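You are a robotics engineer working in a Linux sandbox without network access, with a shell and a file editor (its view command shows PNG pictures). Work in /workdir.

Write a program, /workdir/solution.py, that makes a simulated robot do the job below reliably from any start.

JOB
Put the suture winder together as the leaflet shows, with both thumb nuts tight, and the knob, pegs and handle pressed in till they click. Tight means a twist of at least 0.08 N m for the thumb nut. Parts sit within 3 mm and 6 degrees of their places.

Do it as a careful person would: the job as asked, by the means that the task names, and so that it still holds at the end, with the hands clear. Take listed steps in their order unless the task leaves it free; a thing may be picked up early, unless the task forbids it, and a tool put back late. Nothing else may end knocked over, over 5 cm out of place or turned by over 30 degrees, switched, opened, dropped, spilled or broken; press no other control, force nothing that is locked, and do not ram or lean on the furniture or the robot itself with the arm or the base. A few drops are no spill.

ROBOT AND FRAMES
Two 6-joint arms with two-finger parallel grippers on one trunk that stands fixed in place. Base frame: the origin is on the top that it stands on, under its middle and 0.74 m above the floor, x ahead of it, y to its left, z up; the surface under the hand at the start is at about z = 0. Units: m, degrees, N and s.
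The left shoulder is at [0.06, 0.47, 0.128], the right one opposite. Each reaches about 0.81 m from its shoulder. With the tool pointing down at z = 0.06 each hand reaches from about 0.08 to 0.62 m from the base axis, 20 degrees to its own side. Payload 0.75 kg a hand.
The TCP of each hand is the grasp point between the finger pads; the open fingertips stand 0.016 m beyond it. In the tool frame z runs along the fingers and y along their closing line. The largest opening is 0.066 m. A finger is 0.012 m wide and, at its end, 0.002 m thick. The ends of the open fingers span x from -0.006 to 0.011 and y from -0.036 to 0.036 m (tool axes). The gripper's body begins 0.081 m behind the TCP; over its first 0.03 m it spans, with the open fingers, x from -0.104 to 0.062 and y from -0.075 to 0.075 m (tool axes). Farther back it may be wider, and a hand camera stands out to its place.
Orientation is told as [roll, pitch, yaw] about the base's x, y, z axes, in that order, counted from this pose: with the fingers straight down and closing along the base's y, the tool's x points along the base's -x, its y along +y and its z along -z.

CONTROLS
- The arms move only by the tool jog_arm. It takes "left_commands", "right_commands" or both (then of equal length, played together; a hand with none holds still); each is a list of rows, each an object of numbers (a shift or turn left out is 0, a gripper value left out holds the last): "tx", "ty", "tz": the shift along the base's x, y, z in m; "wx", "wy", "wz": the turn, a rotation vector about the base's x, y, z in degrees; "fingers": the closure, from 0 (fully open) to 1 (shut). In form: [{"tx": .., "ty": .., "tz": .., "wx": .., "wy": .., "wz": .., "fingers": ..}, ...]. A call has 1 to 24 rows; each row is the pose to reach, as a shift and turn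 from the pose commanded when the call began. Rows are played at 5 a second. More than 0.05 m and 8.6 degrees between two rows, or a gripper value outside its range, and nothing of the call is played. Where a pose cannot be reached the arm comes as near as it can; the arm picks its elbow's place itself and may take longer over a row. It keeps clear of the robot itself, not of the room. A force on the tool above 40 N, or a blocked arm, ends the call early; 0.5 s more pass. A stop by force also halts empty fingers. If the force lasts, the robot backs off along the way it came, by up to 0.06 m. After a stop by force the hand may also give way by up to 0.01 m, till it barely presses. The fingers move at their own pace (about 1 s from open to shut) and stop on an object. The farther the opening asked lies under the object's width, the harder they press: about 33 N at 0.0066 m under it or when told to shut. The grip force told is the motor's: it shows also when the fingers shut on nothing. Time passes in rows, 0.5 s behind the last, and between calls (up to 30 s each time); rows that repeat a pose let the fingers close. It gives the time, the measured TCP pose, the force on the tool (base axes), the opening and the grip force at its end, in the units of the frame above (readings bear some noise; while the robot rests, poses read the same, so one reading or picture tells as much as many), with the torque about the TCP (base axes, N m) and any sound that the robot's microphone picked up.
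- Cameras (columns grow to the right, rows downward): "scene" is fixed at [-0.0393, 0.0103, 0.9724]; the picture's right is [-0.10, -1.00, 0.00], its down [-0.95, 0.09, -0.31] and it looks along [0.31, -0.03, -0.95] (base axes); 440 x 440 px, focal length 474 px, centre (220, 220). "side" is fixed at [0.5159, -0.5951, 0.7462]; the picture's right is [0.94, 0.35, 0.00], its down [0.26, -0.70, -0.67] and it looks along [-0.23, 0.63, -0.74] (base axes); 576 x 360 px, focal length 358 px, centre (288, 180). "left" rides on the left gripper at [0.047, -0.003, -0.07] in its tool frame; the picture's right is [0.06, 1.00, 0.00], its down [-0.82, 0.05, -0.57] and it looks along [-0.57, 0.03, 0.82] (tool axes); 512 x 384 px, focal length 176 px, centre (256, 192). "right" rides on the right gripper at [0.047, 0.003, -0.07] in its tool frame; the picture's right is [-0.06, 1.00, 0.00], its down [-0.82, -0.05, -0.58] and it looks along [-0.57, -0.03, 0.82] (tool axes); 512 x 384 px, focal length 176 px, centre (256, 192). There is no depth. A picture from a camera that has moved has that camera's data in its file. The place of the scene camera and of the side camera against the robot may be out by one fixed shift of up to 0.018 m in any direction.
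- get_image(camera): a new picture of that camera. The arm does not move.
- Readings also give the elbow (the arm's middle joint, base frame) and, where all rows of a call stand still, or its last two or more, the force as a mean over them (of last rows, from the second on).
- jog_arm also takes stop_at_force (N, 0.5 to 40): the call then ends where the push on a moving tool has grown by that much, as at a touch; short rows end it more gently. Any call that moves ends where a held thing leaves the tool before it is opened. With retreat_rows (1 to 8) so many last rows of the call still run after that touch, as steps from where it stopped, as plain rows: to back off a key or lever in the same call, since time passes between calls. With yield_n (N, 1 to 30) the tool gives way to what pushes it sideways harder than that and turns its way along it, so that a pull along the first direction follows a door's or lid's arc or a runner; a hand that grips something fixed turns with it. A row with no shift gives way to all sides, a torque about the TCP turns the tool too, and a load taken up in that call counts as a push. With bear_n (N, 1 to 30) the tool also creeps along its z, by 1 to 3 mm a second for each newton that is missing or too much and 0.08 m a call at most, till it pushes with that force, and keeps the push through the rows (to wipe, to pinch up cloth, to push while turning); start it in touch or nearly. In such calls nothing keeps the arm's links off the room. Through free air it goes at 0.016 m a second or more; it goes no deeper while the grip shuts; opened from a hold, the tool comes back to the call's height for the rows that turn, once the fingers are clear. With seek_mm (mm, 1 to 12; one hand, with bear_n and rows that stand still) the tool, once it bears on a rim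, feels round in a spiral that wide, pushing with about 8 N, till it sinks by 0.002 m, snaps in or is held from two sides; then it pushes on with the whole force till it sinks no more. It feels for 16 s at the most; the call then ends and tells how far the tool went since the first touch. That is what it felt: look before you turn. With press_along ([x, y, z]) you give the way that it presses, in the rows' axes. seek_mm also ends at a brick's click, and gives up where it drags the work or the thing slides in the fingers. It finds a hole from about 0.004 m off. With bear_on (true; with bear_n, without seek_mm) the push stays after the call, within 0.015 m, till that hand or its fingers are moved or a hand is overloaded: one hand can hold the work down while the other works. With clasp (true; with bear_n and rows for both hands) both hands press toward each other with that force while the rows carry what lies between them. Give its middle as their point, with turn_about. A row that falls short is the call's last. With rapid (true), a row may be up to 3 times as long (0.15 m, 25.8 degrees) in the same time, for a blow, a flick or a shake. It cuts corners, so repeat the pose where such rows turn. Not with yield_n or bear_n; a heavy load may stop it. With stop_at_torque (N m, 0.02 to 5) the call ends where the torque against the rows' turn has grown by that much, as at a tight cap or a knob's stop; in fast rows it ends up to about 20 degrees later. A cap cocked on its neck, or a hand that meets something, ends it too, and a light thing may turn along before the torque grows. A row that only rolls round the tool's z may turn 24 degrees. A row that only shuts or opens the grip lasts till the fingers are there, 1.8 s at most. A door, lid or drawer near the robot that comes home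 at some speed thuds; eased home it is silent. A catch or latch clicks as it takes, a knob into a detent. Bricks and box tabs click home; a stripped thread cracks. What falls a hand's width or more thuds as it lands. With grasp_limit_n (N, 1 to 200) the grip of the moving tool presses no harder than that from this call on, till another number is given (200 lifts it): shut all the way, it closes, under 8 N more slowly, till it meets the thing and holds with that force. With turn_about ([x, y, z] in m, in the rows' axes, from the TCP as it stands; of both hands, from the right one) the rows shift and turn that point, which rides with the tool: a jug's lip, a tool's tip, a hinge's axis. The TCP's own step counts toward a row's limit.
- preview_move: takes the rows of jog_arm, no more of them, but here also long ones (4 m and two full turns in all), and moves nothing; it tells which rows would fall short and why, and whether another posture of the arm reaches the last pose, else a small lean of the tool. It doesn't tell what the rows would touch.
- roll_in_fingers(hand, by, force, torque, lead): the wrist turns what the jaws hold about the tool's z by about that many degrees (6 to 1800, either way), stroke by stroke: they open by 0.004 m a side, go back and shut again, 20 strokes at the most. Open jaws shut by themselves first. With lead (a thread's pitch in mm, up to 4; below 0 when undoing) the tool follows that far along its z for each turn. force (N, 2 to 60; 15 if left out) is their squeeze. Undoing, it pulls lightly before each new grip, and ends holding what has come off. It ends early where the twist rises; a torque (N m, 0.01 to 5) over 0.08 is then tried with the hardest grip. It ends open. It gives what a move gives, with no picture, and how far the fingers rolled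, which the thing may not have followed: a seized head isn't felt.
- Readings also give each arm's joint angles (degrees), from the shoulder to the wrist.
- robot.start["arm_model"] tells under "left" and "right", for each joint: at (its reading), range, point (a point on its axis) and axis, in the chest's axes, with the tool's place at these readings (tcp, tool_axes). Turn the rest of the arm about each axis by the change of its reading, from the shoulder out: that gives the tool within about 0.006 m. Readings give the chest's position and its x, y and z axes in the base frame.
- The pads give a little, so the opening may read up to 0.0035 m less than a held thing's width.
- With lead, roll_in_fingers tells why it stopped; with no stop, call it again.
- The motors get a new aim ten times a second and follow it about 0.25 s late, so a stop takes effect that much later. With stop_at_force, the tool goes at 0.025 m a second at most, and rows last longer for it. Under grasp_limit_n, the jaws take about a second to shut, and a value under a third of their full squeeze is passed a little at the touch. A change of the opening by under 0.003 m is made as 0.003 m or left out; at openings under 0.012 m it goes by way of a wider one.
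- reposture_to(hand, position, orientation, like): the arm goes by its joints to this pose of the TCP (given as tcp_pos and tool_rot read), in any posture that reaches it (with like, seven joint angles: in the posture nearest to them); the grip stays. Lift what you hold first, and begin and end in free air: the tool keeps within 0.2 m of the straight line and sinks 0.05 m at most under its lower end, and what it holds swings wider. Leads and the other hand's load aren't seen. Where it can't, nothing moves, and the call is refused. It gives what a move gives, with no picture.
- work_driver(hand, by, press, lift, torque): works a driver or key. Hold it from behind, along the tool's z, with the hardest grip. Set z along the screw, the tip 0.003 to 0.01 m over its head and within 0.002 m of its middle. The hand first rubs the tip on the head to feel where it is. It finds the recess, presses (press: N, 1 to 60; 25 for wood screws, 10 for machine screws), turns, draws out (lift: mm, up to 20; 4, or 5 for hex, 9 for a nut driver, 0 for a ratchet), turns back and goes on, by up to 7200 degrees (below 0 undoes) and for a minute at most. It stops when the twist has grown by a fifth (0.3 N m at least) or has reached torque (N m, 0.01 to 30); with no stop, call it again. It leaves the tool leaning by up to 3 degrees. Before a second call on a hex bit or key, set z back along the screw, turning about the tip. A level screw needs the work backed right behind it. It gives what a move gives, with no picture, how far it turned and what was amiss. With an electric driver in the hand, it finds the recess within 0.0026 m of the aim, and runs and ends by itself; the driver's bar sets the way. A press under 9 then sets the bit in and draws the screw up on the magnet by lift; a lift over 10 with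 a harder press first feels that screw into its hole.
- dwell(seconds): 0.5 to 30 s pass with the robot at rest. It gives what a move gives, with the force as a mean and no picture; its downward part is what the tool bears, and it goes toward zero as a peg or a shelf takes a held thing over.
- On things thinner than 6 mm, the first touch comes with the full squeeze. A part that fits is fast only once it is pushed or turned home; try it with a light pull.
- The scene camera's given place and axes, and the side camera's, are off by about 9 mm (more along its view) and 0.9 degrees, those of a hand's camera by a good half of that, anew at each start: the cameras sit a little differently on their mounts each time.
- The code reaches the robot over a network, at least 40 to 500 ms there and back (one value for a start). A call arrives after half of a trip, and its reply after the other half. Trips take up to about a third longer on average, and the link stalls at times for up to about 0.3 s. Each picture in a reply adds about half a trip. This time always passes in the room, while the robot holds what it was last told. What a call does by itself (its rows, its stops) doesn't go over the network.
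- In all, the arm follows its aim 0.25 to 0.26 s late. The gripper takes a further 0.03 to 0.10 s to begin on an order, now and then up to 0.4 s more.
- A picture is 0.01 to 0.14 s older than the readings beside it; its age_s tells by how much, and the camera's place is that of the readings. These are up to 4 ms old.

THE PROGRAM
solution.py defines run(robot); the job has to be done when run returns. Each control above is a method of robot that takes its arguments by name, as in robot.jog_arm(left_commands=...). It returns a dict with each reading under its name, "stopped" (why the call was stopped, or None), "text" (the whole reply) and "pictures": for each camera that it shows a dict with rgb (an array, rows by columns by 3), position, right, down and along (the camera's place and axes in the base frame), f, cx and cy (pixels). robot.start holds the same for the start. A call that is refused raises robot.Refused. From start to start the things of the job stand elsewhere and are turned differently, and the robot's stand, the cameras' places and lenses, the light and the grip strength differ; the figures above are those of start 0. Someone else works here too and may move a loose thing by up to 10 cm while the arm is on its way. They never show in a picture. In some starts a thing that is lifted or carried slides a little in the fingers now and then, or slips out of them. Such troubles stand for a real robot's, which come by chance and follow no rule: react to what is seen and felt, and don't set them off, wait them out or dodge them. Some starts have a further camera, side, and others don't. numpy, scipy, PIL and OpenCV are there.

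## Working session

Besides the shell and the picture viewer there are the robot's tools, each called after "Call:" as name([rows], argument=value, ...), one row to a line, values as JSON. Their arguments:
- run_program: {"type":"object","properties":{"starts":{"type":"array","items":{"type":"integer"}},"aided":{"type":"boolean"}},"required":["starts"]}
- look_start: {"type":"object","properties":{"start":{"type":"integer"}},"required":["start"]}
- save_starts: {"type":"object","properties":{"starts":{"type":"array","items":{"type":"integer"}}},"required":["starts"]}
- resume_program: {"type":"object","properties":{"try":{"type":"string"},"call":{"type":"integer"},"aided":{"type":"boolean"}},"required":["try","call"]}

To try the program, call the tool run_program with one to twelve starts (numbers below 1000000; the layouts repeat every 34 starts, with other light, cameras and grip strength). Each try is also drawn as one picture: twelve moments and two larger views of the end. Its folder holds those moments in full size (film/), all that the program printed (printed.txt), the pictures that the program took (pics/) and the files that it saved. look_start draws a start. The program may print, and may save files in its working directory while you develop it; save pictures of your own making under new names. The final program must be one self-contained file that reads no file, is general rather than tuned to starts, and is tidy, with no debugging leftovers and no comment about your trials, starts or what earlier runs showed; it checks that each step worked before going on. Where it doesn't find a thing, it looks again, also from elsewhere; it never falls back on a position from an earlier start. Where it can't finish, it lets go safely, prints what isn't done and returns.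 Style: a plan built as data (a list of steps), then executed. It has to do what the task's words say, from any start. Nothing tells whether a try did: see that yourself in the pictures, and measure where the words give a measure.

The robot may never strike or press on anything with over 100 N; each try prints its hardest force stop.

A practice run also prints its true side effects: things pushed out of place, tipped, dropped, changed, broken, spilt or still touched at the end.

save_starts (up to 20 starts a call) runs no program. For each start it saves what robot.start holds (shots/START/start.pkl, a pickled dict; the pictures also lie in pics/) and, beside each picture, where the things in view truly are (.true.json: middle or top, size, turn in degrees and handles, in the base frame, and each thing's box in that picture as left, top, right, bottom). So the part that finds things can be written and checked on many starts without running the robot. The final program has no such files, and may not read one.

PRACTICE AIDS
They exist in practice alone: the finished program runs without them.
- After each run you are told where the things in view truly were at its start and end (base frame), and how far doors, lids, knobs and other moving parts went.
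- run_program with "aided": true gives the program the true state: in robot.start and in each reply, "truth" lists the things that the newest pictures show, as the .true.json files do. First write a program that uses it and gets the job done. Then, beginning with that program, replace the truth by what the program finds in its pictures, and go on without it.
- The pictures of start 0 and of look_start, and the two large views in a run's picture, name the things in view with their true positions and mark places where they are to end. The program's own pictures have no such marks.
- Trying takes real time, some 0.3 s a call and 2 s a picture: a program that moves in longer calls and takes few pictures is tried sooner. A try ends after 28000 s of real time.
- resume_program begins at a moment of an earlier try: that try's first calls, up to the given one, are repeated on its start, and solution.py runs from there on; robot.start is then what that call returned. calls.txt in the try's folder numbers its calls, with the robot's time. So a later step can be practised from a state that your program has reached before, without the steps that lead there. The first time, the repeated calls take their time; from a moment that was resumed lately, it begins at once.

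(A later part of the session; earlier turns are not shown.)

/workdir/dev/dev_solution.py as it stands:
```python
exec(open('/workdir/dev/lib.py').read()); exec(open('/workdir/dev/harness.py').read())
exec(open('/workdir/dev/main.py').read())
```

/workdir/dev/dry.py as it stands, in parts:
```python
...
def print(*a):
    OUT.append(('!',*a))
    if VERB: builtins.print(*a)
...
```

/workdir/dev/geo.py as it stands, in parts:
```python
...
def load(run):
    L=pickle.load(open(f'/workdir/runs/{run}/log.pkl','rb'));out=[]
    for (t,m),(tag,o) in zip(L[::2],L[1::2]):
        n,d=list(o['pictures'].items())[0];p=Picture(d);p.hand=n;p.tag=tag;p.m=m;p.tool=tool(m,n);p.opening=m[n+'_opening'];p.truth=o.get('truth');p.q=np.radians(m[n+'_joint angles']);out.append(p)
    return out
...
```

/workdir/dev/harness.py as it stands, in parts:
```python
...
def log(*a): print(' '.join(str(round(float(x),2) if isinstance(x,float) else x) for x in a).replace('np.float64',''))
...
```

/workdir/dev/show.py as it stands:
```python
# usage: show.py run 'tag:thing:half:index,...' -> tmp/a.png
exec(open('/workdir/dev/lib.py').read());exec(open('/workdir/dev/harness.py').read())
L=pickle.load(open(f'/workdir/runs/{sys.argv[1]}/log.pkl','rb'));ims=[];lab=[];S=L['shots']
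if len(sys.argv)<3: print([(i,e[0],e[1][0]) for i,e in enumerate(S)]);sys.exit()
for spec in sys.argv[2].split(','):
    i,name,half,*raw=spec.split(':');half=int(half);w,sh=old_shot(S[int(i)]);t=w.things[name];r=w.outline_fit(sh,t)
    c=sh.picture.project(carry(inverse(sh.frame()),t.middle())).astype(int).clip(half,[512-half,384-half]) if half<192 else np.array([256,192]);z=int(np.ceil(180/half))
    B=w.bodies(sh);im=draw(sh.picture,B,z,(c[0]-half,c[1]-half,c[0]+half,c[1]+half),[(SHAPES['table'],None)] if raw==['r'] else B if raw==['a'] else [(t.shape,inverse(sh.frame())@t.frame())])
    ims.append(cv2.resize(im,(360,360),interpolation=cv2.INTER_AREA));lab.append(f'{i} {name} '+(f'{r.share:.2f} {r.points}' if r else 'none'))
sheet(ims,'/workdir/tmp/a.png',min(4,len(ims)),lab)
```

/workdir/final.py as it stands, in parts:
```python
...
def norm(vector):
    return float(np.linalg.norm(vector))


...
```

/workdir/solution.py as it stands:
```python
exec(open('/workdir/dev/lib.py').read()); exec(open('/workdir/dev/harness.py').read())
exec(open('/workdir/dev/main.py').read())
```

Call:
run_program(starts=[5,6,14,19,21,2,24,26], aided=true)

```text
start 5: the program ran to its end; ended at 1369 s after 809 calls; force stops 1, the hardest at 40 N; side effects: none; picture: runs/060_start5/film.png
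truly, at the start (base frame, m): winder base middle [0.255, -0.032, 0.04], turned 102.0 degrees; yellow line reel middle [0.286, 0.266, 0.055], turned -33.0 degrees; reel axle middle [0.193, 0.262, 0.022], turned -153.0 degrees; guide roller middle [0.406, 0.091, 0.01], turned 26.0 degrees; winding wheel middle [0.448, -0.04, 0.014], turned -171.0 degrees; crank wheel middle [0.428, -0.44, 0.014], turned -161.0 degrees; axle knob middle [0.218, 0.192, 0.022], turned -162.0 degrees; thumb nut middle [0.157, -0.249, 0.006], turned 17.0 degrees; thumb nut middle [0.573, -0.257, 0.006], turned 37.0 degrees; winding peg middle [0.429, -0.26, 0.038], turned -70.0 degrees; crank handle middle [0.268, -0.295, 0.008], turned -64.0 degrees; spool rest middle [0.248, 0.254, 0.017], turned -72.0 degrees; peg block middle [0.444, -0.303, 0.009], turned -70.0 degrees; leaflet middle [0.632, -0.015, 0.133], turned -90.0 degrees
truly, at the end (base frame, m): winder base middle [0.255, -0.032, 0.04], turned 102.0 degrees; yellow line reel middle [0.249, -0.122, 0.061], turned -167.0 degrees; reel axle middle [0.25, -0.125, 0.066], turned -168.0 degrees; guide roller middle [0.331, -0.105, 0.062], turned 88.0 degrees; winding wheel middle [0.283, 0.004, 0.032], turned -78.0 degrees; crank wheel middle [0.224, 0.056, 0.032], turned 101.0 degrees; axle knob middle [0.244, -0.096, 0.066], turned 12.0 degrees; thumb nut middle [0.283, 0.005, 0.053], turned -125.0 degrees; thumb nut middle [0.224, 0.055, 0.053], turned 6.0 degrees; winding peg middle [0.289, -0.025, 0.053], turned -161.0 degrees; winding peg middle [0.277, 0.032, 0.052], turned -85.0 degrees; crank handle middle [0.22, 0.08, 0.043], turned 152.0 degrees; spool rest middle [0.249, 0.254, 0.017], turned -71.0 degrees; peg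 block middle [0.442, -0.302, 0.009], turned -71.0 degrees
Mishap with the knob: the knob doesn't click.
Mishap with the knob: the left arm stopped in row 3 (left hand): the force on the tool passed its limit at 40 N (the readings are from after the stop); the commanded pose is now the measured one.
The fault: askew handle 6
The fault: askew second peg -6
calls 809 shots 169 real 923 cpu 103

start 6: the program ran to its end; ended at 1369 s after 653 calls; force stops 0; side effects: none; picture: runs/060_start6/film.png
truly, at the start (base frame, m): winder base middle [0.35, -0.018, 0.04], turned -73.0 degrees; yellow line reel middle [0.399, 0.28, 0.055], turned -66.0 degrees; reel axle middle [0.319, 0.328, 0.022], turned 174.0 degrees; guide roller middle [0.18, 0.187, 0.01], turned 55.0 degrees; winding wheel middle [0.104, -0.022, 0.014], turned -177.0 degrees; crank wheel middle [0.07, -0.235, 0.014], turned -145.0 degrees; axle knob middle [0.301, 0.255, 0.022], turned 165.0 degrees; thumb nut middle [0.517, -0.293, 0.006], turned -159.0 degrees; thumb nut middle [0.461, -0.466, 0.006], turned 48.0 degrees; winding peg middle [0.363, -0.246, 0.038], turned -98.0 degrees; winding peg middle [0.356, -0.291, 0.038], turned -98.0 degrees; crank handle middle [0.204, -0.278, 0.008], turned 142.0 degrees; spool rest middle [0.361, 0.29, 0.017], turned -105.0 degrees; leaflet middle [0.611, -0.029, 0.133], turned -90.0 degrees; peg block middle [0.356, -0.291, 0.009], turned -98.0 degrees
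truly, at the end (base frame, m): winder base middle [0.35, -0.018, 0.04], turned -73.0 degrees; yellow line reel middle [0.348, 0.072, 0.061], turned -163.0 degrees; reel axle middle [0.348, 0.075, 0.066], turned -164.0 degrees; guide roller middle [0.269, 0.049, 0.062], turned -29.0 degrees; winding wheel middle [0.324, -0.057, 0.032], turned 108.0 degrees; crank wheel middle [0.388, -0.104, 0.032], turned -74.0 degrees; axle knob middle [0.356, 0.047, 0.066], turned 16.0 degrees; thumb nut middle [0.387, -0.103, 0.053], turned -166.0 degrees; thumb nut middle [0.325, -0.057, 0.053], turned 153.0 degrees; winding peg middle [0.333, -0.084, 0.052], turned 173.0 degrees; winding peg middle [0.316, -0.029, 0.053], turned 133.0 degrees; crank handle middle [0.395, -0.128, 0.043], turned -60.0 degrees; peg block middle [0.356, -0.291, 0.009], turned -98.0 degrees; spool rest middle [0.361, 0.29, 0.017], turned -104.0 degrees
Mishap with the first nut: the first nut slipped out of the right hand.
The fault: askew handle -6
The fault: askew second peg 6
calls 653 shots 153 real 857 cpu 91

start 14: the program ran to its end; ended at 1214 s after 656 calls; force stops 0; side effects: none; picture: runs/060_start14/film.png
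truly, at the start (base frame, m): winder base middle [0.283, -0.052, 0.04], turned 7.0 degrees; yellow line reel middle [0.419, 0.21, 0.055], turned -75.0 degrees; reel axle middle [0.348, 0.27, 0.022], turned 165.0 degrees; guide roller middle [0.396, 0.369, 0.01], turned 175.0 degrees; winding wheel middle [0.426, -0.246, 0.014], turned -106.0 degrees; crank wheel middle [0.129, -0.267, 0.014], turned 12.0 degrees; axle knob middle [0.318, 0.202, 0.022], turned 156.0 degrees; thumb nut middle [0.315, -0.191, 0.006], turned -142.0 degrees; winding peg middle [0.313, -0.258, 0.038], turned -90.0 degrees; winding peg middle [0.312, -0.303, 0.038], turned -90.0 degrees; crank handle middle [0.19, -0.386, 0.008], turned -75.0 degrees; spool rest middle [0.383, 0.227, 0.017], turned -114.0 degrees; leaflet middle [0.62, -0.018, 0.133], turned -90.0 degrees; peg block middle [0.312, -0.303, 0.009], turned -90.0 degrees
truly, at the end (base frame, m): winder base middle [0.283, -0.052, 0.04], turned 7.0 degrees; yellow line reel middle [0.195, -0.039, 0.061], turned -83.0 degrees; reel axle middle [0.193, -0.038, 0.066], turned 97.0 degrees; guide roller middle [0.203, -0.121, 0.062], turned -80.0 degrees; winding wheel middle [0.318, -0.084, 0.032], turned 8.0 degrees; crank wheel middle [0.374, -0.03, 0.032], turned 4.0 degrees; axle knob middle [0.222, -0.035, 0.066], turned -83.0 degrees; thumb nut middle [0.317, -0.083, 0.053], turned 158.0 degrees; thumb nut middle [0.374, -0.03, 0.053], turned -20.0 degrees; winding peg middle [0.347, -0.08, 0.052], turned 42.0 degrees; winding peg middle [0.289, -0.088, 0.052], turned -12.0 degrees; crank handle middle [0.399, -0.028, 0.043], turned -80.0 degrees; peg block middle [0.311, -0.304, 0.009], turned -90.0 degrees; spool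 rest middle [0.382, 0.227, 0.017], turned -114.0 degrees
Mishap with the second nut: the second nut isn't where it was seen.
The fault: askew handle -6
The fault: askew second peg 8
calls 656 shots 153 real 796 cpu 107

start 19: the program ran to its end; ended at 1023 s after 608 calls; force stops 0; side effects: none; picture: runs/060_start19/film.png
truly, at the start (base frame, m): winder base middle [0.32, 0.013, 0.04], turned -104.0 degrees; yellow line reel middle [0.383, 0.295, 0.055], turned -64.0 degrees; reel axle middle [0.301, 0.339, 0.022], turned 176.0 degrees; guide roller middle [0.154, 0.215, 0.01], turned 11.0 degrees; winding wheel middle [0.432, -0.294, 0.014], turned -7.0 degrees; crank wheel middle [0.401, -0.46, 0.014], turned -119.0 degrees; axle knob middle [0.286, 0.266, 0.022], turned 167.0 degrees; thumb nut middle [0.17, -0.253, 0.006], turned -34.0 degrees; thumb nut middle [0.16, -0.329, 0.006], turned -109.0 degrees; winding peg middle [0.317, -0.224, 0.038], turned -88.0 degrees; winding peg middle [0.318, -0.269, 0.038], turned -88.0 degrees; crank handle middle [0.632, -0.266, 0.008], turned 34.0 degrees; leaflet middle [0.6, -0.007, 0.133], turned -80.0 degrees; peg block middle [0.318, -0.269, 0.009], turned -88.0 degrees; spool rest middle [0.344, 0.304, 0.017], turned -103.0 degrees
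truly, at the end (base frame, m): winder base middle [0.32, 0.013, 0.04], turned -104.0 degrees; yellow line reel middle [0.366, 0.091, 0.061], turned -14.0 degrees; reel axle middle [0.366, 0.093, 0.066], turned -14.0 degrees; guide roller middle [0.285, 0.112, 0.062], turned 56.0 degrees; winding wheel middle [0.279, -0.008, 0.032], turned 74.0 degrees; crank wheel middle [0.31, -0.079, 0.032], turned -103.0 degrees; axle knob middle [0.359, 0.065, 0.066], turned 166.0 degrees; thumb nut middle [0.279, -0.008, 0.053], turned -76.0 degrees; thumb nut middle [0.31, -0.079, 0.053], turned 27.0 degrees; winding peg middle [0.287, 0.02, 0.052], turned -50.0 degrees; winding peg middle [0.271, -0.035, 0.053], turned -106.0 degrees; crank handle middle [0.305, -0.104, 0.043], turned -39.0 degrees; spool rest middle [0.345, 0.303, 0.017], turned -103.0 degrees; peg block middle [0.315, -0.271, 0.009], turned -88.0 degrees
The fault: askew handle 6
The fault: askew second peg -8
calls 608 shots 144 real 719 cpu 97

start 21: the program ran to its end; ended at 1067 s after 607 calls; force stops 0; side effects: none; picture: runs/060_start21/film.png
truly, at the start (base frame, m): winder base middle [0.368, 0.005, 0.04], turned -93.0 degrees; yellow line reel middle [0.361, 0.275, 0.055], turned -68.0 degrees; reel axle middle [0.282, 0.326, 0.022], turned 172.0 degrees; guide roller middle [0.105, 0.059, 0.01], turned 71.0 degrees; winding wheel middle [0.14, -0.232, 0.014], turned -41.0 degrees; crank wheel middle [0.392, -0.304, 0.014], turned 96.0 degrees; axle knob middle [0.262, 0.254, 0.022], turned 163.0 degrees; thumb nut middle [0.193, 0.12, 0.006], turned 113.0 degrees; thumb nut middle [0.216, 0.027, 0.006], turned -87.0 degrees; winding peg middle [0.287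, -0.194, 0.038], turned -101.0 degrees; winding peg middle [0.278, -0.238, 0.038], turned -101.0 degrees; crank handle middle [0.259, -0.422, 0.008], turned -123.0 degrees; peg block middle [0.278, -0.238, 0.009], turned -101.0 degrees; spool rest middle [0.323, 0.286, 0.017], turned -107.0 degrees; leaflet middle [0.575, 0.007, 0.133], turned -89.0 degrees
truly, at the end (base frame, m): winder base middle [0.368, 0.005, 0.04], turned -93.0 degrees; yellow line reel middle [0.398, 0.09, 0.061], turned -3.0 degrees; reel axle middle [0.398, 0.092, 0.066], turned -3.0 degrees; guide roller middle [0.315, 0.096, 0.062], turned -72.0 degrees; winding wheel middle [0.332, -0.023, 0.032], turned 89.0 degrees; crank wheel middle [0.376, -0.088, 0.032], turned -94.0 degrees; axle knob middle [0.396, 0.063, 0.066], turned 177.0 degrees; thumb nut middle [0.376, -0.088, 0.053], turned 120.0 degrees; thumb nut middle [0.332, -0.023, 0.053], turned -163.0 degrees; winding peg middle [0.333, 0.007, 0.052], turned -51.0 degrees; winding peg middle [0.332, -0.052, 0.052], turned -102.0 degrees; crank handle middle [0.375, -0.113, 0.043], turned -82.0 degrees; spool rest middle [0.322, 0.287, 0.017], turned -107.0 degrees; peg block middle [0.278, -0.239, 0.009], turned -101.0 degrees
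The fault: askew second peg 8
calls 607 shots 131 real 724 cpu 90

start 2: the program ran to its end; ended at 1205 s after 630 calls; force stops 0; side effects: none; picture: runs/060_start2/film.png
truly, at the start (base frame, m): winder base middle [0.314, -0.003, 0.04], turned -86.0 degrees; yellow line reel middle [0.328, 0.254, 0.055], turned -48.0 degrees; reel axle middle [0.237, 0.275, 0.022], turned -168.0 degrees; guide roller middle [0.155, 0.317, 0.01], turned 47.0 degrees; winding wheel middle [0.374, -0.419, 0.014], turned -110.0 degrees; crank wheel middle [0.063, -0.12, 0.014], turned -155.0 degrees; axle knob middle [0.242, 0.201, 0.022], turned -177.0 degrees; thumb nut middle [0.129, -0.252, 0.006], turned 11.0 degrees; thumb nut middle [0.581, -0.297, 0.006], turned -111.0 degrees; winding peg middle [0.41, -0.215, 0.038], turned -92.0 degrees; winding peg middle [0.408, -0.26, 0.038], turned -92.0 degrees; crank handle middle [0.218, -0.219, 0.008], turned -113.0 degrees; spool rest middle [0.288, 0.252, 0.017], turned -87.0 degrees; leaflet middle [0.532, 0.105, 0.133], turned -91.0 degrees; peg block middle [0.408, -0.26, 0.009], turned -92.0 degrees
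truly, at the end (base frame, m): winder base middle [0.313, -0.003, 0.04], turned -86.0 degrees; yellow line reel middle [0.333, 0.086, 0.061], turned 4.0 degrees; reel axle middle [0.332, 0.088, 0.066], turned 4.0 degrees; guide roller middle [0.249, 0.079, 0.062], turned -59.0 degrees; winding wheel middle [0.281, -0.036, 0.032], turned -86.0 degrees; crank wheel middle [0.332, -0.094, 0.032], turned -86.0 degrees; axle knob middle [0.334, 0.058, 0.066], turned 4.0 degrees; thumb nut middle [0.332, -0.095, 0.053], turned 169.0 degrees; thumb nut middle [0.281, -0.036, 0.053], turned -12.0 degrees; winding peg middle [0.283, -0.065, 0.052], turned 26.0 degrees; winding peg middle [0.279, -0.007, 0.052], turned -76.0 degrees; crank handle middle [0.334, -0.119, 0.043], turned -61.0 degrees; spool rest middle [0.289, 0.255, 0.017], turned -85.0 degrees; peg block middle [0.404, -0.261, 0.009], turned -92.0 degrees
The fault: askew second peg -8
calls 630 shots 132 real 770 cpu 63

start 24: the program ran to its end; ended at 1317 s after 674 calls; force stops 0; side effects: none; picture: runs/060_start24/film.png
truly, at the start (base frame, m): winder base middle [0.322, 0.03, 0.04], turned -95.0 degrees; yellow line reel middle [0.404, 0.354, 0.055], turned -36.0 degrees; reel axle middle [0.31, 0.355, 0.022], turned -156.0 degrees; guide roller middle [0.187, 0.091, 0.01], turned 10.0 degrees; winding wheel middle [0.43, -0.292, 0.014], turned -98.0 degrees; crank wheel middle [0.09, -0.287, 0.014], turned -100.0 degrees; axle knob middle [0.33, 0.284, 0.022], turned -165.0 degrees; thumb nut middle [0.447, -0.019, 0.006], turned -122.0 degrees; thumb nut middle [0.124, 0.024, 0.006], turned 56.0 degrees; winding peg middle [0.283, -0.241, 0.038], turned -90.0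 degrees; winding peg middle [0.282, -0.286, 0.038], turned -90.0 degrees; crank handle middle [0.251, -0.182, 0.008], turned 10.0 degrees; peg block middle [0.282, -0.286, 0.009], turned -90.0 degrees; leaflet middle [0.582, 0.035, 0.133], turned -90.0 degrees; spool rest middle [0.365, 0.344, 0.017], turned -75.0 degrees
truly, at the end (base frame, m): winder base middle [0.322, 0.03, 0.04], turned -95.0 degrees; yellow line reel middle [0.355, 0.114, 0.061], turned -5.0 degrees; reel axle middle [0.354, 0.116, 0.066], turned -5.0 degrees; guide roller middle [0.272, 0.123, 0.062], turned -96.0 degrees; winding wheel middle [0.284, 0.003, 0.032], turned 85.0 degrees; crank wheel middle [0.325, -0.063, 0.032], turned -96.0 degrees; axle knob middle [0.352, 0.087, 0.066], turned 175.0 degrees; thumb nut middle [0.284, 0.003, 0.053], turned -142.0 degrees; thumb nut middle [0.325, -0.063, 0.053], turned 38.0 degrees; winding peg middle [0.282, -0.025, 0.052], turned -42.0 degrees; winding peg middle [0.287, 0.032, 0.052], turned -102.0 degrees; crank handle middle [0.323, -0.088, 0.043], turned -78.0 degrees; spool rest middle [0.365, 0.344, 0.017], turned -75.0 degrees; peg block middle [0.281, -0.287, 0.009], turned -90.0 degrees
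The fault: askew handle 7
The fault: askew second peg 8
calls 674 shots 148 real 855 cpu 103

start 26: the program ran to its end; ended at 1304 s after 806 calls; force stops 0; side effects: none; picture: runs/060_start26/film.png
truly, at the start (base frame, m): winder base middle [0.412, -0.048, 0.04], turned 86.0 degrees; yellow line reel middle [0.422, 0.292, 0.055], turned -86.0 degrees; reel axle middle [0.363, 0.365, 0.022], turned 154.0 degrees; guide roller middle [0.235, -0.052, 0.01], turned -63.0 degrees; winding wheel middle [0.235, -0.202, 0.014], turned 154.0 degrees; crank wheel middle [0.442, -0.479, 0.014], turned 33.0 degrees; axle knob middle [0.321, 0.303, 0.022], turned 145.0 degrees; thumb nut middle [0.429, -0.251, 0.006], turned -91.0 degrees; thumb nut middle [0.551, -0.266, 0.006], turned -145.0 degrees; winding peg middle [0.339, -0.244, 0.038], turned -73.0 degrees; winding peg middle [0.353, -0.287, 0.038], turned -73.0 degrees; crank handle middle [0.174, -0.035, 0.008], turned -53.0 degrees; peg block middle [0.353, -0.287, 0.009], turned -73.0 degrees; spool rest middle [0.389, 0.315, 0.017], turned -125.0 degrees; leaflet middle [0.632, -0.015, 0.133], turned -90.0 degrees
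truly, at the end (base frame, m): winder base middle [0.412, -0.048, 0.04], turned 86.0 degrees; yellow line reel middle [0.38, -0.133, 0.061], turned 176.0 degrees; reel axle middle [0.381, -0.135, 0.066], turned 176.0 degrees; guide roller middle [0.464, -0.139, 0.062], turned 140.0 degrees; winding wheel middle [0.449, -0.021, 0.032], turned -96.0 degrees; crank wheel middle [0.407, 0.045, 0.032], turned 86.0 degrees; axle knob middle [0.383, -0.106, 0.066], turned -4.0 degrees; thumb nut middle [0.407, 0.045, 0.053], turned -159.0 degrees; thumb nut middle [0.449, -0.02, 0.053], turned 114.0 degrees; winding peg middle [0.452, 0.008, 0.052], turned 159.0 degrees; winding peg middle [0.446, -0.05, 0.053], turned -84.0 degrees; crank handle middle [0.409, 0.07, 0.043], turned -109.0 degrees; spool rest middle [0.39, 0.315, 0.017], turned -125.0 degrees; peg block middle [0.353, -0.288, 0.009], turned -73.0 degrees
Mishap with the handle: the handle isn't where it was seen.
The fault: askew handle -7
The fault: askew second peg -8
calls 806 shots 153 real 829 cpu 74
```

```bash
cd /workdir && sed -n '/== mount knob/,/Done: mount the knob/p' runs/060_start5/dev.txt | cut -c1-150; grep -h "regrip" runs/060*/dev.txt | tr '\n' ' ' | cut -c1-900
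```

```text
== mount knob call 165 shot 44 t 303 real 271
find knob 1 [(2.11,[219,190,22]),(2.11,[219,190,22])]
   bracing 2.85 right
   plan 2.34 left 
   reach 0.96 ['base', 'rest']
   ends [0.94 0.98] 0.86
   reach 0.81 ['base', 'rest']
   ends [0.78 0.72] 0.62
   closed 22.6 32.6
   in hand ((0.73), (0.67)) [-1.01  0.08  1.89 -0.01  0.56 -0.01] ['base', 'rest']
   reach ((0.73), (0.73)) ['base']
   reach 0.96 ['base']
   closed 22.4 32.9
   shifted rest ((0.69), (0.85)) [ 0.5  -0.49  0.19  0.41  0.16 -0.43]
   in hand 0.84 [-1.38  0.02  2.57  0.04  1.11 -0.35] ['base', 'rest']
   in hand ((0.79), (0.8)) [-1.66  0.03  3.07  0.05  1.17 -0.4 ] ['base', 'rest']
   feed short 14.1 off 1.6 F [-11.  20.   1.] op 22.6 
   feed short 12.4 off 1.7 F [-13.  28.   5.] op 22.6 
   feed short 10.9 off 1.5 F [-13.  31.   6.] op 22.6 
   feed short 9.8 off 1.8 F [-13.  31.   6.] op 22.6 
   feed short 7.3 off 2.3 F [-13.  32.   5.] op 22.6 
   feed short 7.0 off 2.1 F [-12.  30.   6.] op 22.6 
   feed short 2.0 off 1.4 F [-14.  25.   3.] op 22.6 
   feed short 2.0 off 1.3 F [-12.  26.   2.] op 22.6 
   feed short 1.5 off 1.6 F [-5. 19.  8.] op 22.6 
   press 4 0 [15, 11] short 1.6 off 1.5 F [-6. 13. -1.] op 22.6 
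   press 8 0 [33, 15] short 2.0 off 1.2 F [-14.  29.  -5.] op 22.6 
   press 12 0 [31, 16] short 2.0 off 1.3 F [-12.  28.  -2.] op 22.6 
   press 16 0 [29, 21] short 1.5 off 1.3 F [-10.  28.  -1.] op 22.6 
   press 20 0 [16, 22] short -0.4 off 1.1 F [-1. 16.  2.] op 22.4 
   press 24 0 [38, 30] short -1.5 off 1.7 F [-13.  36.  -3.] op 22.4 
Mishap with the knob: the knob doesn't click.
   bracing 2.23 right
   shifted axle ((0.47), (0.64)) [ 0.3   2.58  1.37 -0.14 -0.01  0.07]
   reach ((0.47), (0.64)) ['base']
   reach ((0.7), (0.73)) ['base']
   closed 22.4 33.0
   shifted knob ((0.06), (0.56)) [-0.27  5.34  0.93  0.64 -0.59  1.19]
   in hand ((0.06), (0.56)) [-6.34  0.01  0.29 -0.1   1.79  0.95] ['base', 'rest']
   in hand ((0.48), (0.49)) [-6.34  0.01  0.29 -0.1   1.79  0.95] ['base', 'rest']
   feed short 11.8 off 2.0 F [-10.  15.  -0.] op 22.4 
   feed short 9.5 off 1.2 F [-8. 16.  1.] op 22.4 
   feed short 6.4 off 0.8 F [-9. 15.  0.] op 22.4 
   feed short 3.8 off 0.7 F [-11.  22.   2.] op 22.4 
   feed short 3.8 off 0.7 F [-14.  30.   4.] op 22.4 
Mishap with the knob: the left arm stopped in row 3 (left hand): the force on the tool passed its limit at 40 N (the readings are from after the stop)
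   put down 0.19
   in hand ((0.58), (0.52)) [-6.75  0.22  0.71 -0.09  2.02  0.77] ['rest']
find base 1 [(1.98,[253,-31,40])]
  twins [1.68, 1.1]
find knob 1 [(2.06,[118,150,12]),(0.29,[223,190,22])]
  twins [1.76, 1.73]
   bracing 2.01 right
   plan 1.68 left 
   reach 0.83 ['base', 'rest']
   ends [0.85 0.89] 0.8
   reach 0.82 ['base', 'rest']
   ends [0.82 0.89] 0.8
   closed 22.4 32.9
   in hand 0.85 [-0.85  0.06 -0.3  -0.09 -0.2   0.16] ['base', 'rest']
   reach 0.88 ['base']
   reach 0.87 ['base']
   closed 22.4 32.9
   in hand ((0.74), (0.68)) [-0.37 -0.04 -0.57  0.    1.12 -0.1 ] ['base', 'rest']
   in hand ((0.74), (0.71)) [-0.25 -0.01 -0.77  0.    1.35 -0.13] ['base', 'rest']
   feed short 11.4 off 2.4 F [-1. 11. -0.] op 22.4 
   feed short 6.7 off 0.4 F [-3. 13. -1.] op 22.4 
   feed short 4.5 off 1.1 F [-7. 20.  2.] op 22.4 
   feed short 0.9 off 0.6 F [-5. 13.  0.] op 22.4 
   feed short 0.1 off 0.5 F [-6. 16.  3.] op 22.4 
   press 4 0 [5, 4] short -0.0 off 0.7 F [ 0. -4.  2.] op 22.4 
   press 8 0 [4, 6] short 0.0 off 0.7 F [-2.  3.  1.] op 22.4 
   press 12 0 [7, 11] short -0.1 off 0.9 F [-2.  7.  2.] op 22.4 
   press 16 2 [19, 14] short -0.3 off 1.3 F [-4. 19.  0.] op 22.4 
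   seated? [-0.44  2.33] 2.0
Done: mount the knob.
   regrip [(0.23), (0.23)]    regrip [(3.23), (3.05)]    regrip [(2.93), (2.79)]    regrip [(0.32), (0.31)]    regrip [(1.74), (1.75)]    regrip [(0.22), (0.22)]    regrip [(0.23), (0.23)]    regrip [(0.42), (0.42)]    regrip [(1.72), (1.73)]    regrip [(0.3), (0.3)]    regrip [(0.29), (0.29)]    regrip [(1.66), (1.66)]    regrip [(0.84), (0.84)]    regrip [(1.63), (1.64)]    regrip [(1.63), (1.63)]    regrip [(2.04), (2.04)]    regrip [(0.29), (0.29)]    regrip [(2.16), (2.17)]    regrip [(0.34), (0.33)]    regrip [(0.26), (0.26)]    regrip [(1.61), (1.61)] 
```

```bash
cd /workdir && cat > dev/t_force.py <<'E'
import pickle,sys,numpy as np
for r in sys.argv[1:]:
    C=pickle.load(open(f'/workdir/runs/{r}/log.pkl','rb'))['calls']
    for i,(n,tag,k,a,o) in enumerate(C):
        for h in('left','right'):
            c=a.get(h+'_commands')
            if c and k=='jog_arm':
                d=np.linalg.norm([c[-1].get(x,0) for x in('tx','ty','tz')]);F=o[h+'_force']
                if F[2]>21 and d>.011 and 'bear_n' not in a: print(r,n,tag,h,'move %.0f'%(d*1000),len(c),F,o[h+'_tcp_pos'],o[h+'_opening'],C[i-1][2])
E
python3 dev/t_force.py $(ls -d runs/057* runs/058* runs/059* runs/060* | cut -d/ -f2) | cut -c1-170 | head -60
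```

```text
059_start14 607 winding wheel right move 23 4 [7.9, 8.3, 34.1] [0.3503, -0.0695, 0.1006] 0.0151 get_image
059_start19 600 winding wheel right move 20 4 [5.2, 6.4, 30.2] [0.2807, -0.0273, 0.0945] 0.0152 get_image
059_start21 65 reel left move 17 3 [2.6, -3.8, 25.3] [0.3755, 0.2735, 0.1139] 0.0354 get_image
059_start21 79 reel left move 24 11 [9.4, -10.1, 21.5] [0.408, 0.0955, 0.1695] 0.0203 jog_arm
```

```bash
cd /workdir && python3 dev/show.py 060_start5 '45:knob:70:a,46:knob:70:a,47:knob:70:a,48:axle:70:a,49:axle:70:a,50:knob:70:a,51:knob:70:a,52:axle:70:a,53:axle:70:a,54:knob:70:a,55:knob:70:a,56:knob:70:a'; python3 - <<'E' | cut -c1-230
import pickle,numpy as np
C=pickle.load(open('/workdir/runs/060_start5/log.pkl','rb'))['calls']
for c in C[183:212]:
    o=c[4]
    if c[2]!='get_image': print(c[0],c[2],[k[0] for k in c[3] if 'commands' in k],o.get('left_tcp_pos'),o.get('left_tool_rot'),o.get('left_force'),o.get('left_ft_torque'),'|',o.get('right_tcp_pos'),o.get('right_force'),o.get('heard'))
E
```

```text
184 jog_arm ['r'] [0.2526, -0.0571, 0.0839] [43.7, 16.4, 115.1] [-5.7, 7.7, 0.3] [0.0, -0.12, 0.1] | [0.2563, -0.1556, 0.0833] [-0.9, -2.1, -0.7] None
186 jog_arm ['l'] [0.2521, -0.064, 0.0799] [43.9, 16.0, 114.1] [-8.4, 12.8, -0.4] [-0.19, -0.13, 0.26] | [0.2562, -0.1556, 0.0835] [0.0, 1.3, 1.3] None
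188 jog_arm ['l'] [0.2548, -0.0698, 0.0813] [44.0, 16.2, 113.7] [-9.5, 13.2, -0.5] [-0.21, -0.16, 0.24] | [0.2562, -0.1555, 0.0836] [-0.4, 0.7, -0.3] None
189 jog_arm ['l'] [0.2536, -0.0689, 0.085] [44.0, 16.2, 114.0] [10.3, -13.3, -1.7] [0.15, 0.15, -0.27] | [0.2562, -0.1555, 0.0837] [0.6, -0.1, 0.2] None
190 jog_arm ['l'] [0.2551, -0.0721, 0.0869] [43.8, 16.3, 113.5] [-10.7, 20.5, 1.3] [-0.15, -0.07, 0.12] | [0.2577, -0.1577, 0.0829] [1.6, -4.6, -0.5] None
191 jog_arm ['l'] [0.2555, -0.0738, 0.087] [43.9, 16.3, 113.1] [-12.8, 28.4, 5.3] [-0.02, -0.11, 0.06] | [0.2581, -0.1588, 0.083] [1.5, -8.2, 3.7] None
192 jog_arm ['l'] [0.256, -0.0752, 0.0868] [44.0, 16.2, 113.1] [-13.0, 30.8, 5.7] [-0.08, 0.0, -0.01] | [0.2582, -0.1593, 0.0829] [0.6, -9.8, 4.0] None
193 jog_arm ['l'] [0.2566, -0.0762, 0.0871] [44.0, 16.3, 113.0] [-13.2, 31.4, 5.5] [-0.11, -0.01, -0.04] | [0.2584, -0.1598, 0.0828] [2.3, -9.1, 5.0] None
194 jog_arm ['l'] [0.2575, -0.0784, 0.0874] [44.0, 16.3, 113.2] [-13.0, 32.4, 5.3] [-0.06, 0.01, 0.01] | [0.2585, -0.1601, 0.0828] [0.6, -11.1, 4.7] None
195 jog_arm ['l'] [0.2574, -0.0787, 0.0872] [44.0, 16.3, 113.2] [-12.0, 29.9, 5.5] [0.05, 0.05, -0.17] | [0.2586, -0.1603, 0.0828] [1.4, -9.8, 5.5] None
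196 jog_arm ['l'] [0.2563, -0.084, 0.0851] [44.0, 16.5, 113.4] [-13.5, 25.4, 3.3] [-0.12, -0.05, 0.1] | [0.2582, -0.1594, 0.0831] [1.5, -6.9, 0.8] None
197 jog_arm ['l'] [0.2564, -0.0841, 0.0852] [44.0, 16.0, 113.1] [-12.5, 26.4, 2.5] [-0.2, -0.06, 0.22] | [0.2582, -0.1594, 0.0831] [2.2, -4.8, -0.7] None
198 jog_arm ['l'] [0.2565, -0.0847, 0.0851] [44.1, 15.5, 112.5] [-4.6, 19.2, 7.9] [0.19, 0.37, -0.49] | [0.2582, -0.1595, 0.083] [2.5, -6.9, 0.4] None
199 jog_arm ['l', 'r'] [0.2566, -0.0846, 0.0852] [44.1, 15.4, 112.4] [-5.7, 13.4, -1.2] [-0.16, -0.04, 0.17] | [0.2581, -0.1593, 0.0831] [0.9, -11.4, 1.0] None
200 jog_arm ['l', 'r'] [0.2566, -0.0842, 0.0858] [43.6, 15.3, 112.1] [-14.3, 29.0, -5.0] [-0.08, -0.04, 0.12] | [0.2582, -0.1588, 0.0832] [3.7, -13.5, 3.9] None
201 jog_arm ['l', 'r'] [0.2566, -0.0842, 0.0858] [43.6, 15.4, 112.0] [-12.3, 28.0, -2.0] [0.0, 0.05, -0.1] | [0.258, -0.1588, 0.0831] [7.6, -14.3, 2.4] None
202 jog_arm ['l', 'r'] [0.2567, -0.0847, 0.0856] [43.7, 15.6, 112.0] [-9.5, 27.6, -1.3] [0.23, -0.14, -0.14] | [0.2577, -0.1577, 0.0832] [4.9, -19.9, 2.2] None
203 jog_arm ['l', 'r'] [0.2573, -0.0863, 0.0854] [44.0, 16.0, 112.6] [-1.2, 15.5, 1.6] [0.5, 0.15, -0.6] | [0.2564, -0.1552, 0.0839] [4.6, -21.5, 0.3] None
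204 jog_arm ['l', 'r'] [0.2572, -0.0874, 0.0866] [44.1, 15.8, 113.1] [-13.1, 35.9, -2.9] [0.17, 0.2, -0.14] | [0.2556, -0.1534, 0.0844] [1.7, -29.5, -4.4] None
205 jog_arm ['l', 'r'] [0.2572, -0.0874, 0.0866] [44.1, 15.8, 113.1] [-2.3, 6.8, -0.4] [-0.09, -0.07, 0.29] | [0.256, -0.1535, 0.0844] [0.3, -0.8, -2.9] None
206 jog_arm ['l'] [0.2515, -0.0602, 0.0851] [43.8, 16.0, 113.0] [10.6, -14.0, -1.2] [0.23, 0.1, -0.26] | [0.2561, -0.1533, 0.0846] [-3.4, -4.5, -3.7] None
207 jog_arm ['r'] [0.2516, -0.0601, 0.0852] [43.8, 16.0, 113.0] [9.8, -13.2, -1.3] [0.18, 0.11, -0.22] | [0.2562, -0.1533, 0.0847] [0.8, 1.4, -1.2] None
208 jog_arm ['r'] [0.2517, -0.0599, 0.0855] [43.8, 16.0, 113.1] [7.7, -11.5, -2.4] [0.22, 0.07, -0.21] | [0.2586, -0.1662, 0.1207] [-0.7, 1.2, -7.7] None
209 jog_arm ['r'] [0.2519, -0.0596, 0.0866] [43.8, 16.0, 113.2] [6.1, -10.7, -0.8] [0.09, -0.02, -0.16] | [0.2971, -0.4342, 0.3341] [1.9, 1.3, -6.4] None
210 jog_arm ['l'] [0.2528, -0.0594, 0.0833] [43.5, 16.2, 113.7] [9.4, -14.9, -1.8] [0.19, 0.13, -0.27] | [0.2971, -0.4343, 0.3344] [0.7, 0.7, -4.9] None
211 jog_arm ['r'] [0.253, -0.0591, 0.0835] [43.7, 16.3, 114.0] [8.9, -12.5, -2.3] [0.17, 0.08, -0.22] | [0.2599, -0.169, 0.1179] [3.2, 1.0, 5.6] None
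```

View /workdir/tmp/a.png

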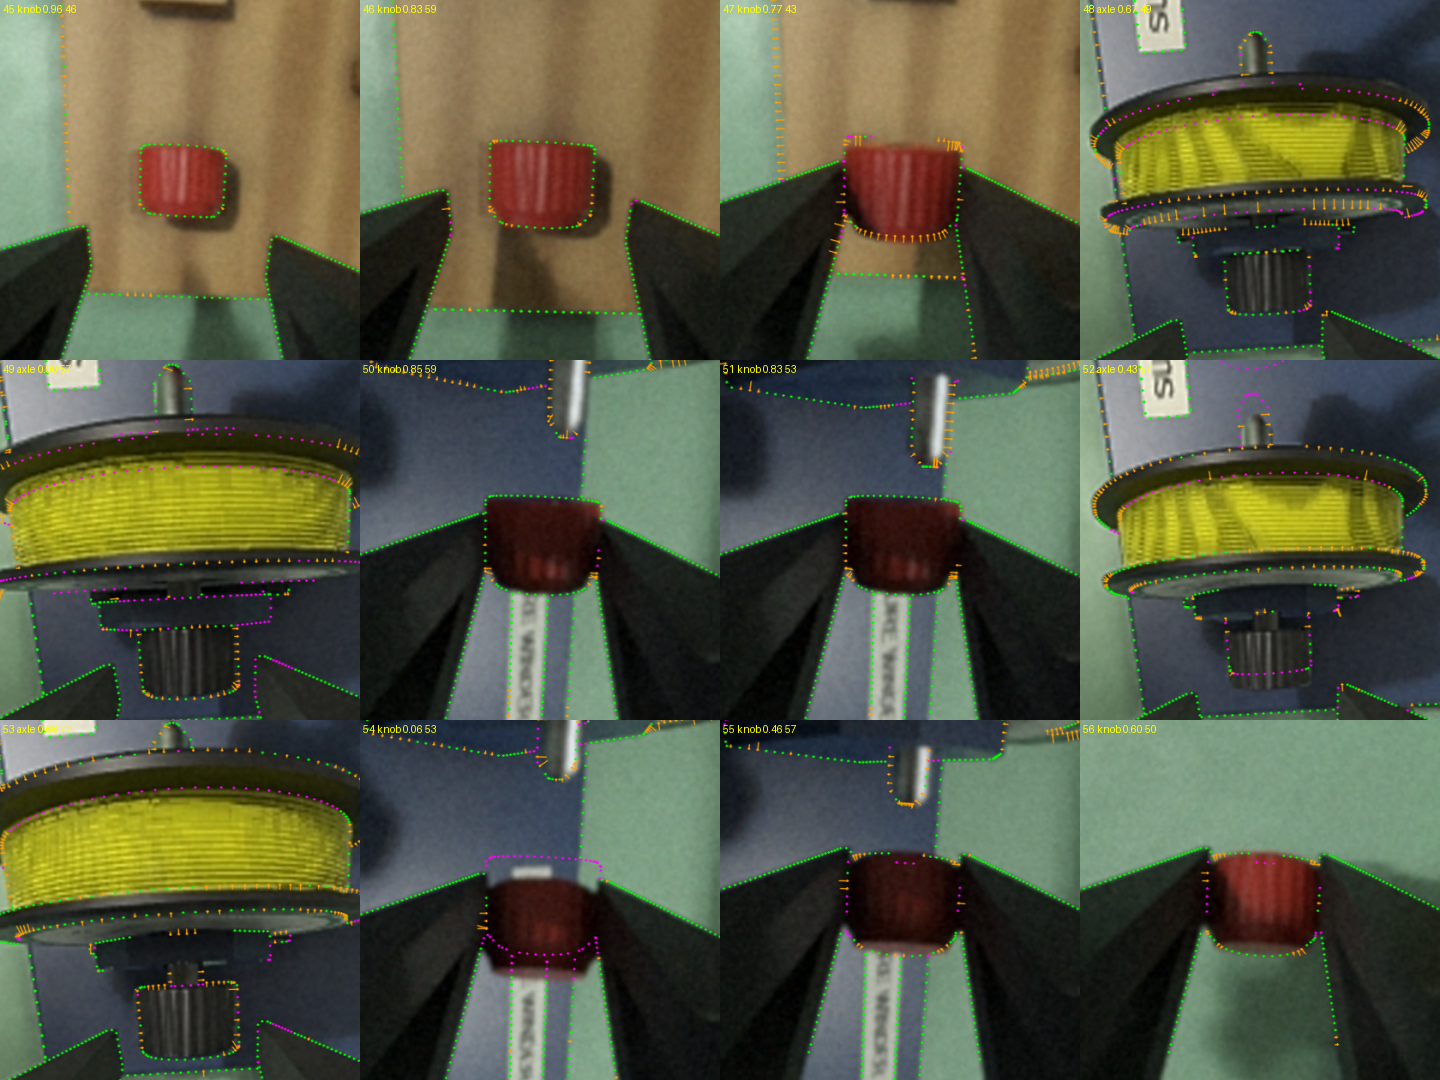

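```bash
cd /workdir && echo '{}' > dev/faults.txt && python3 tools/build.py | cut -c1-150 && cp final.py tmp/final_061.py && rm -rf tmp/src_061 && cp -r src tmp/src_061 && wc -l final.py; cmp solution.py dev/dev_solution.py && echo dev launcher
```

```text
unused arg _ 2399
unused def straighten
unused def tighten
unused arg _ 2399
unused const _
undefined set() lines 2720
2720 final.py
dev launcher
```

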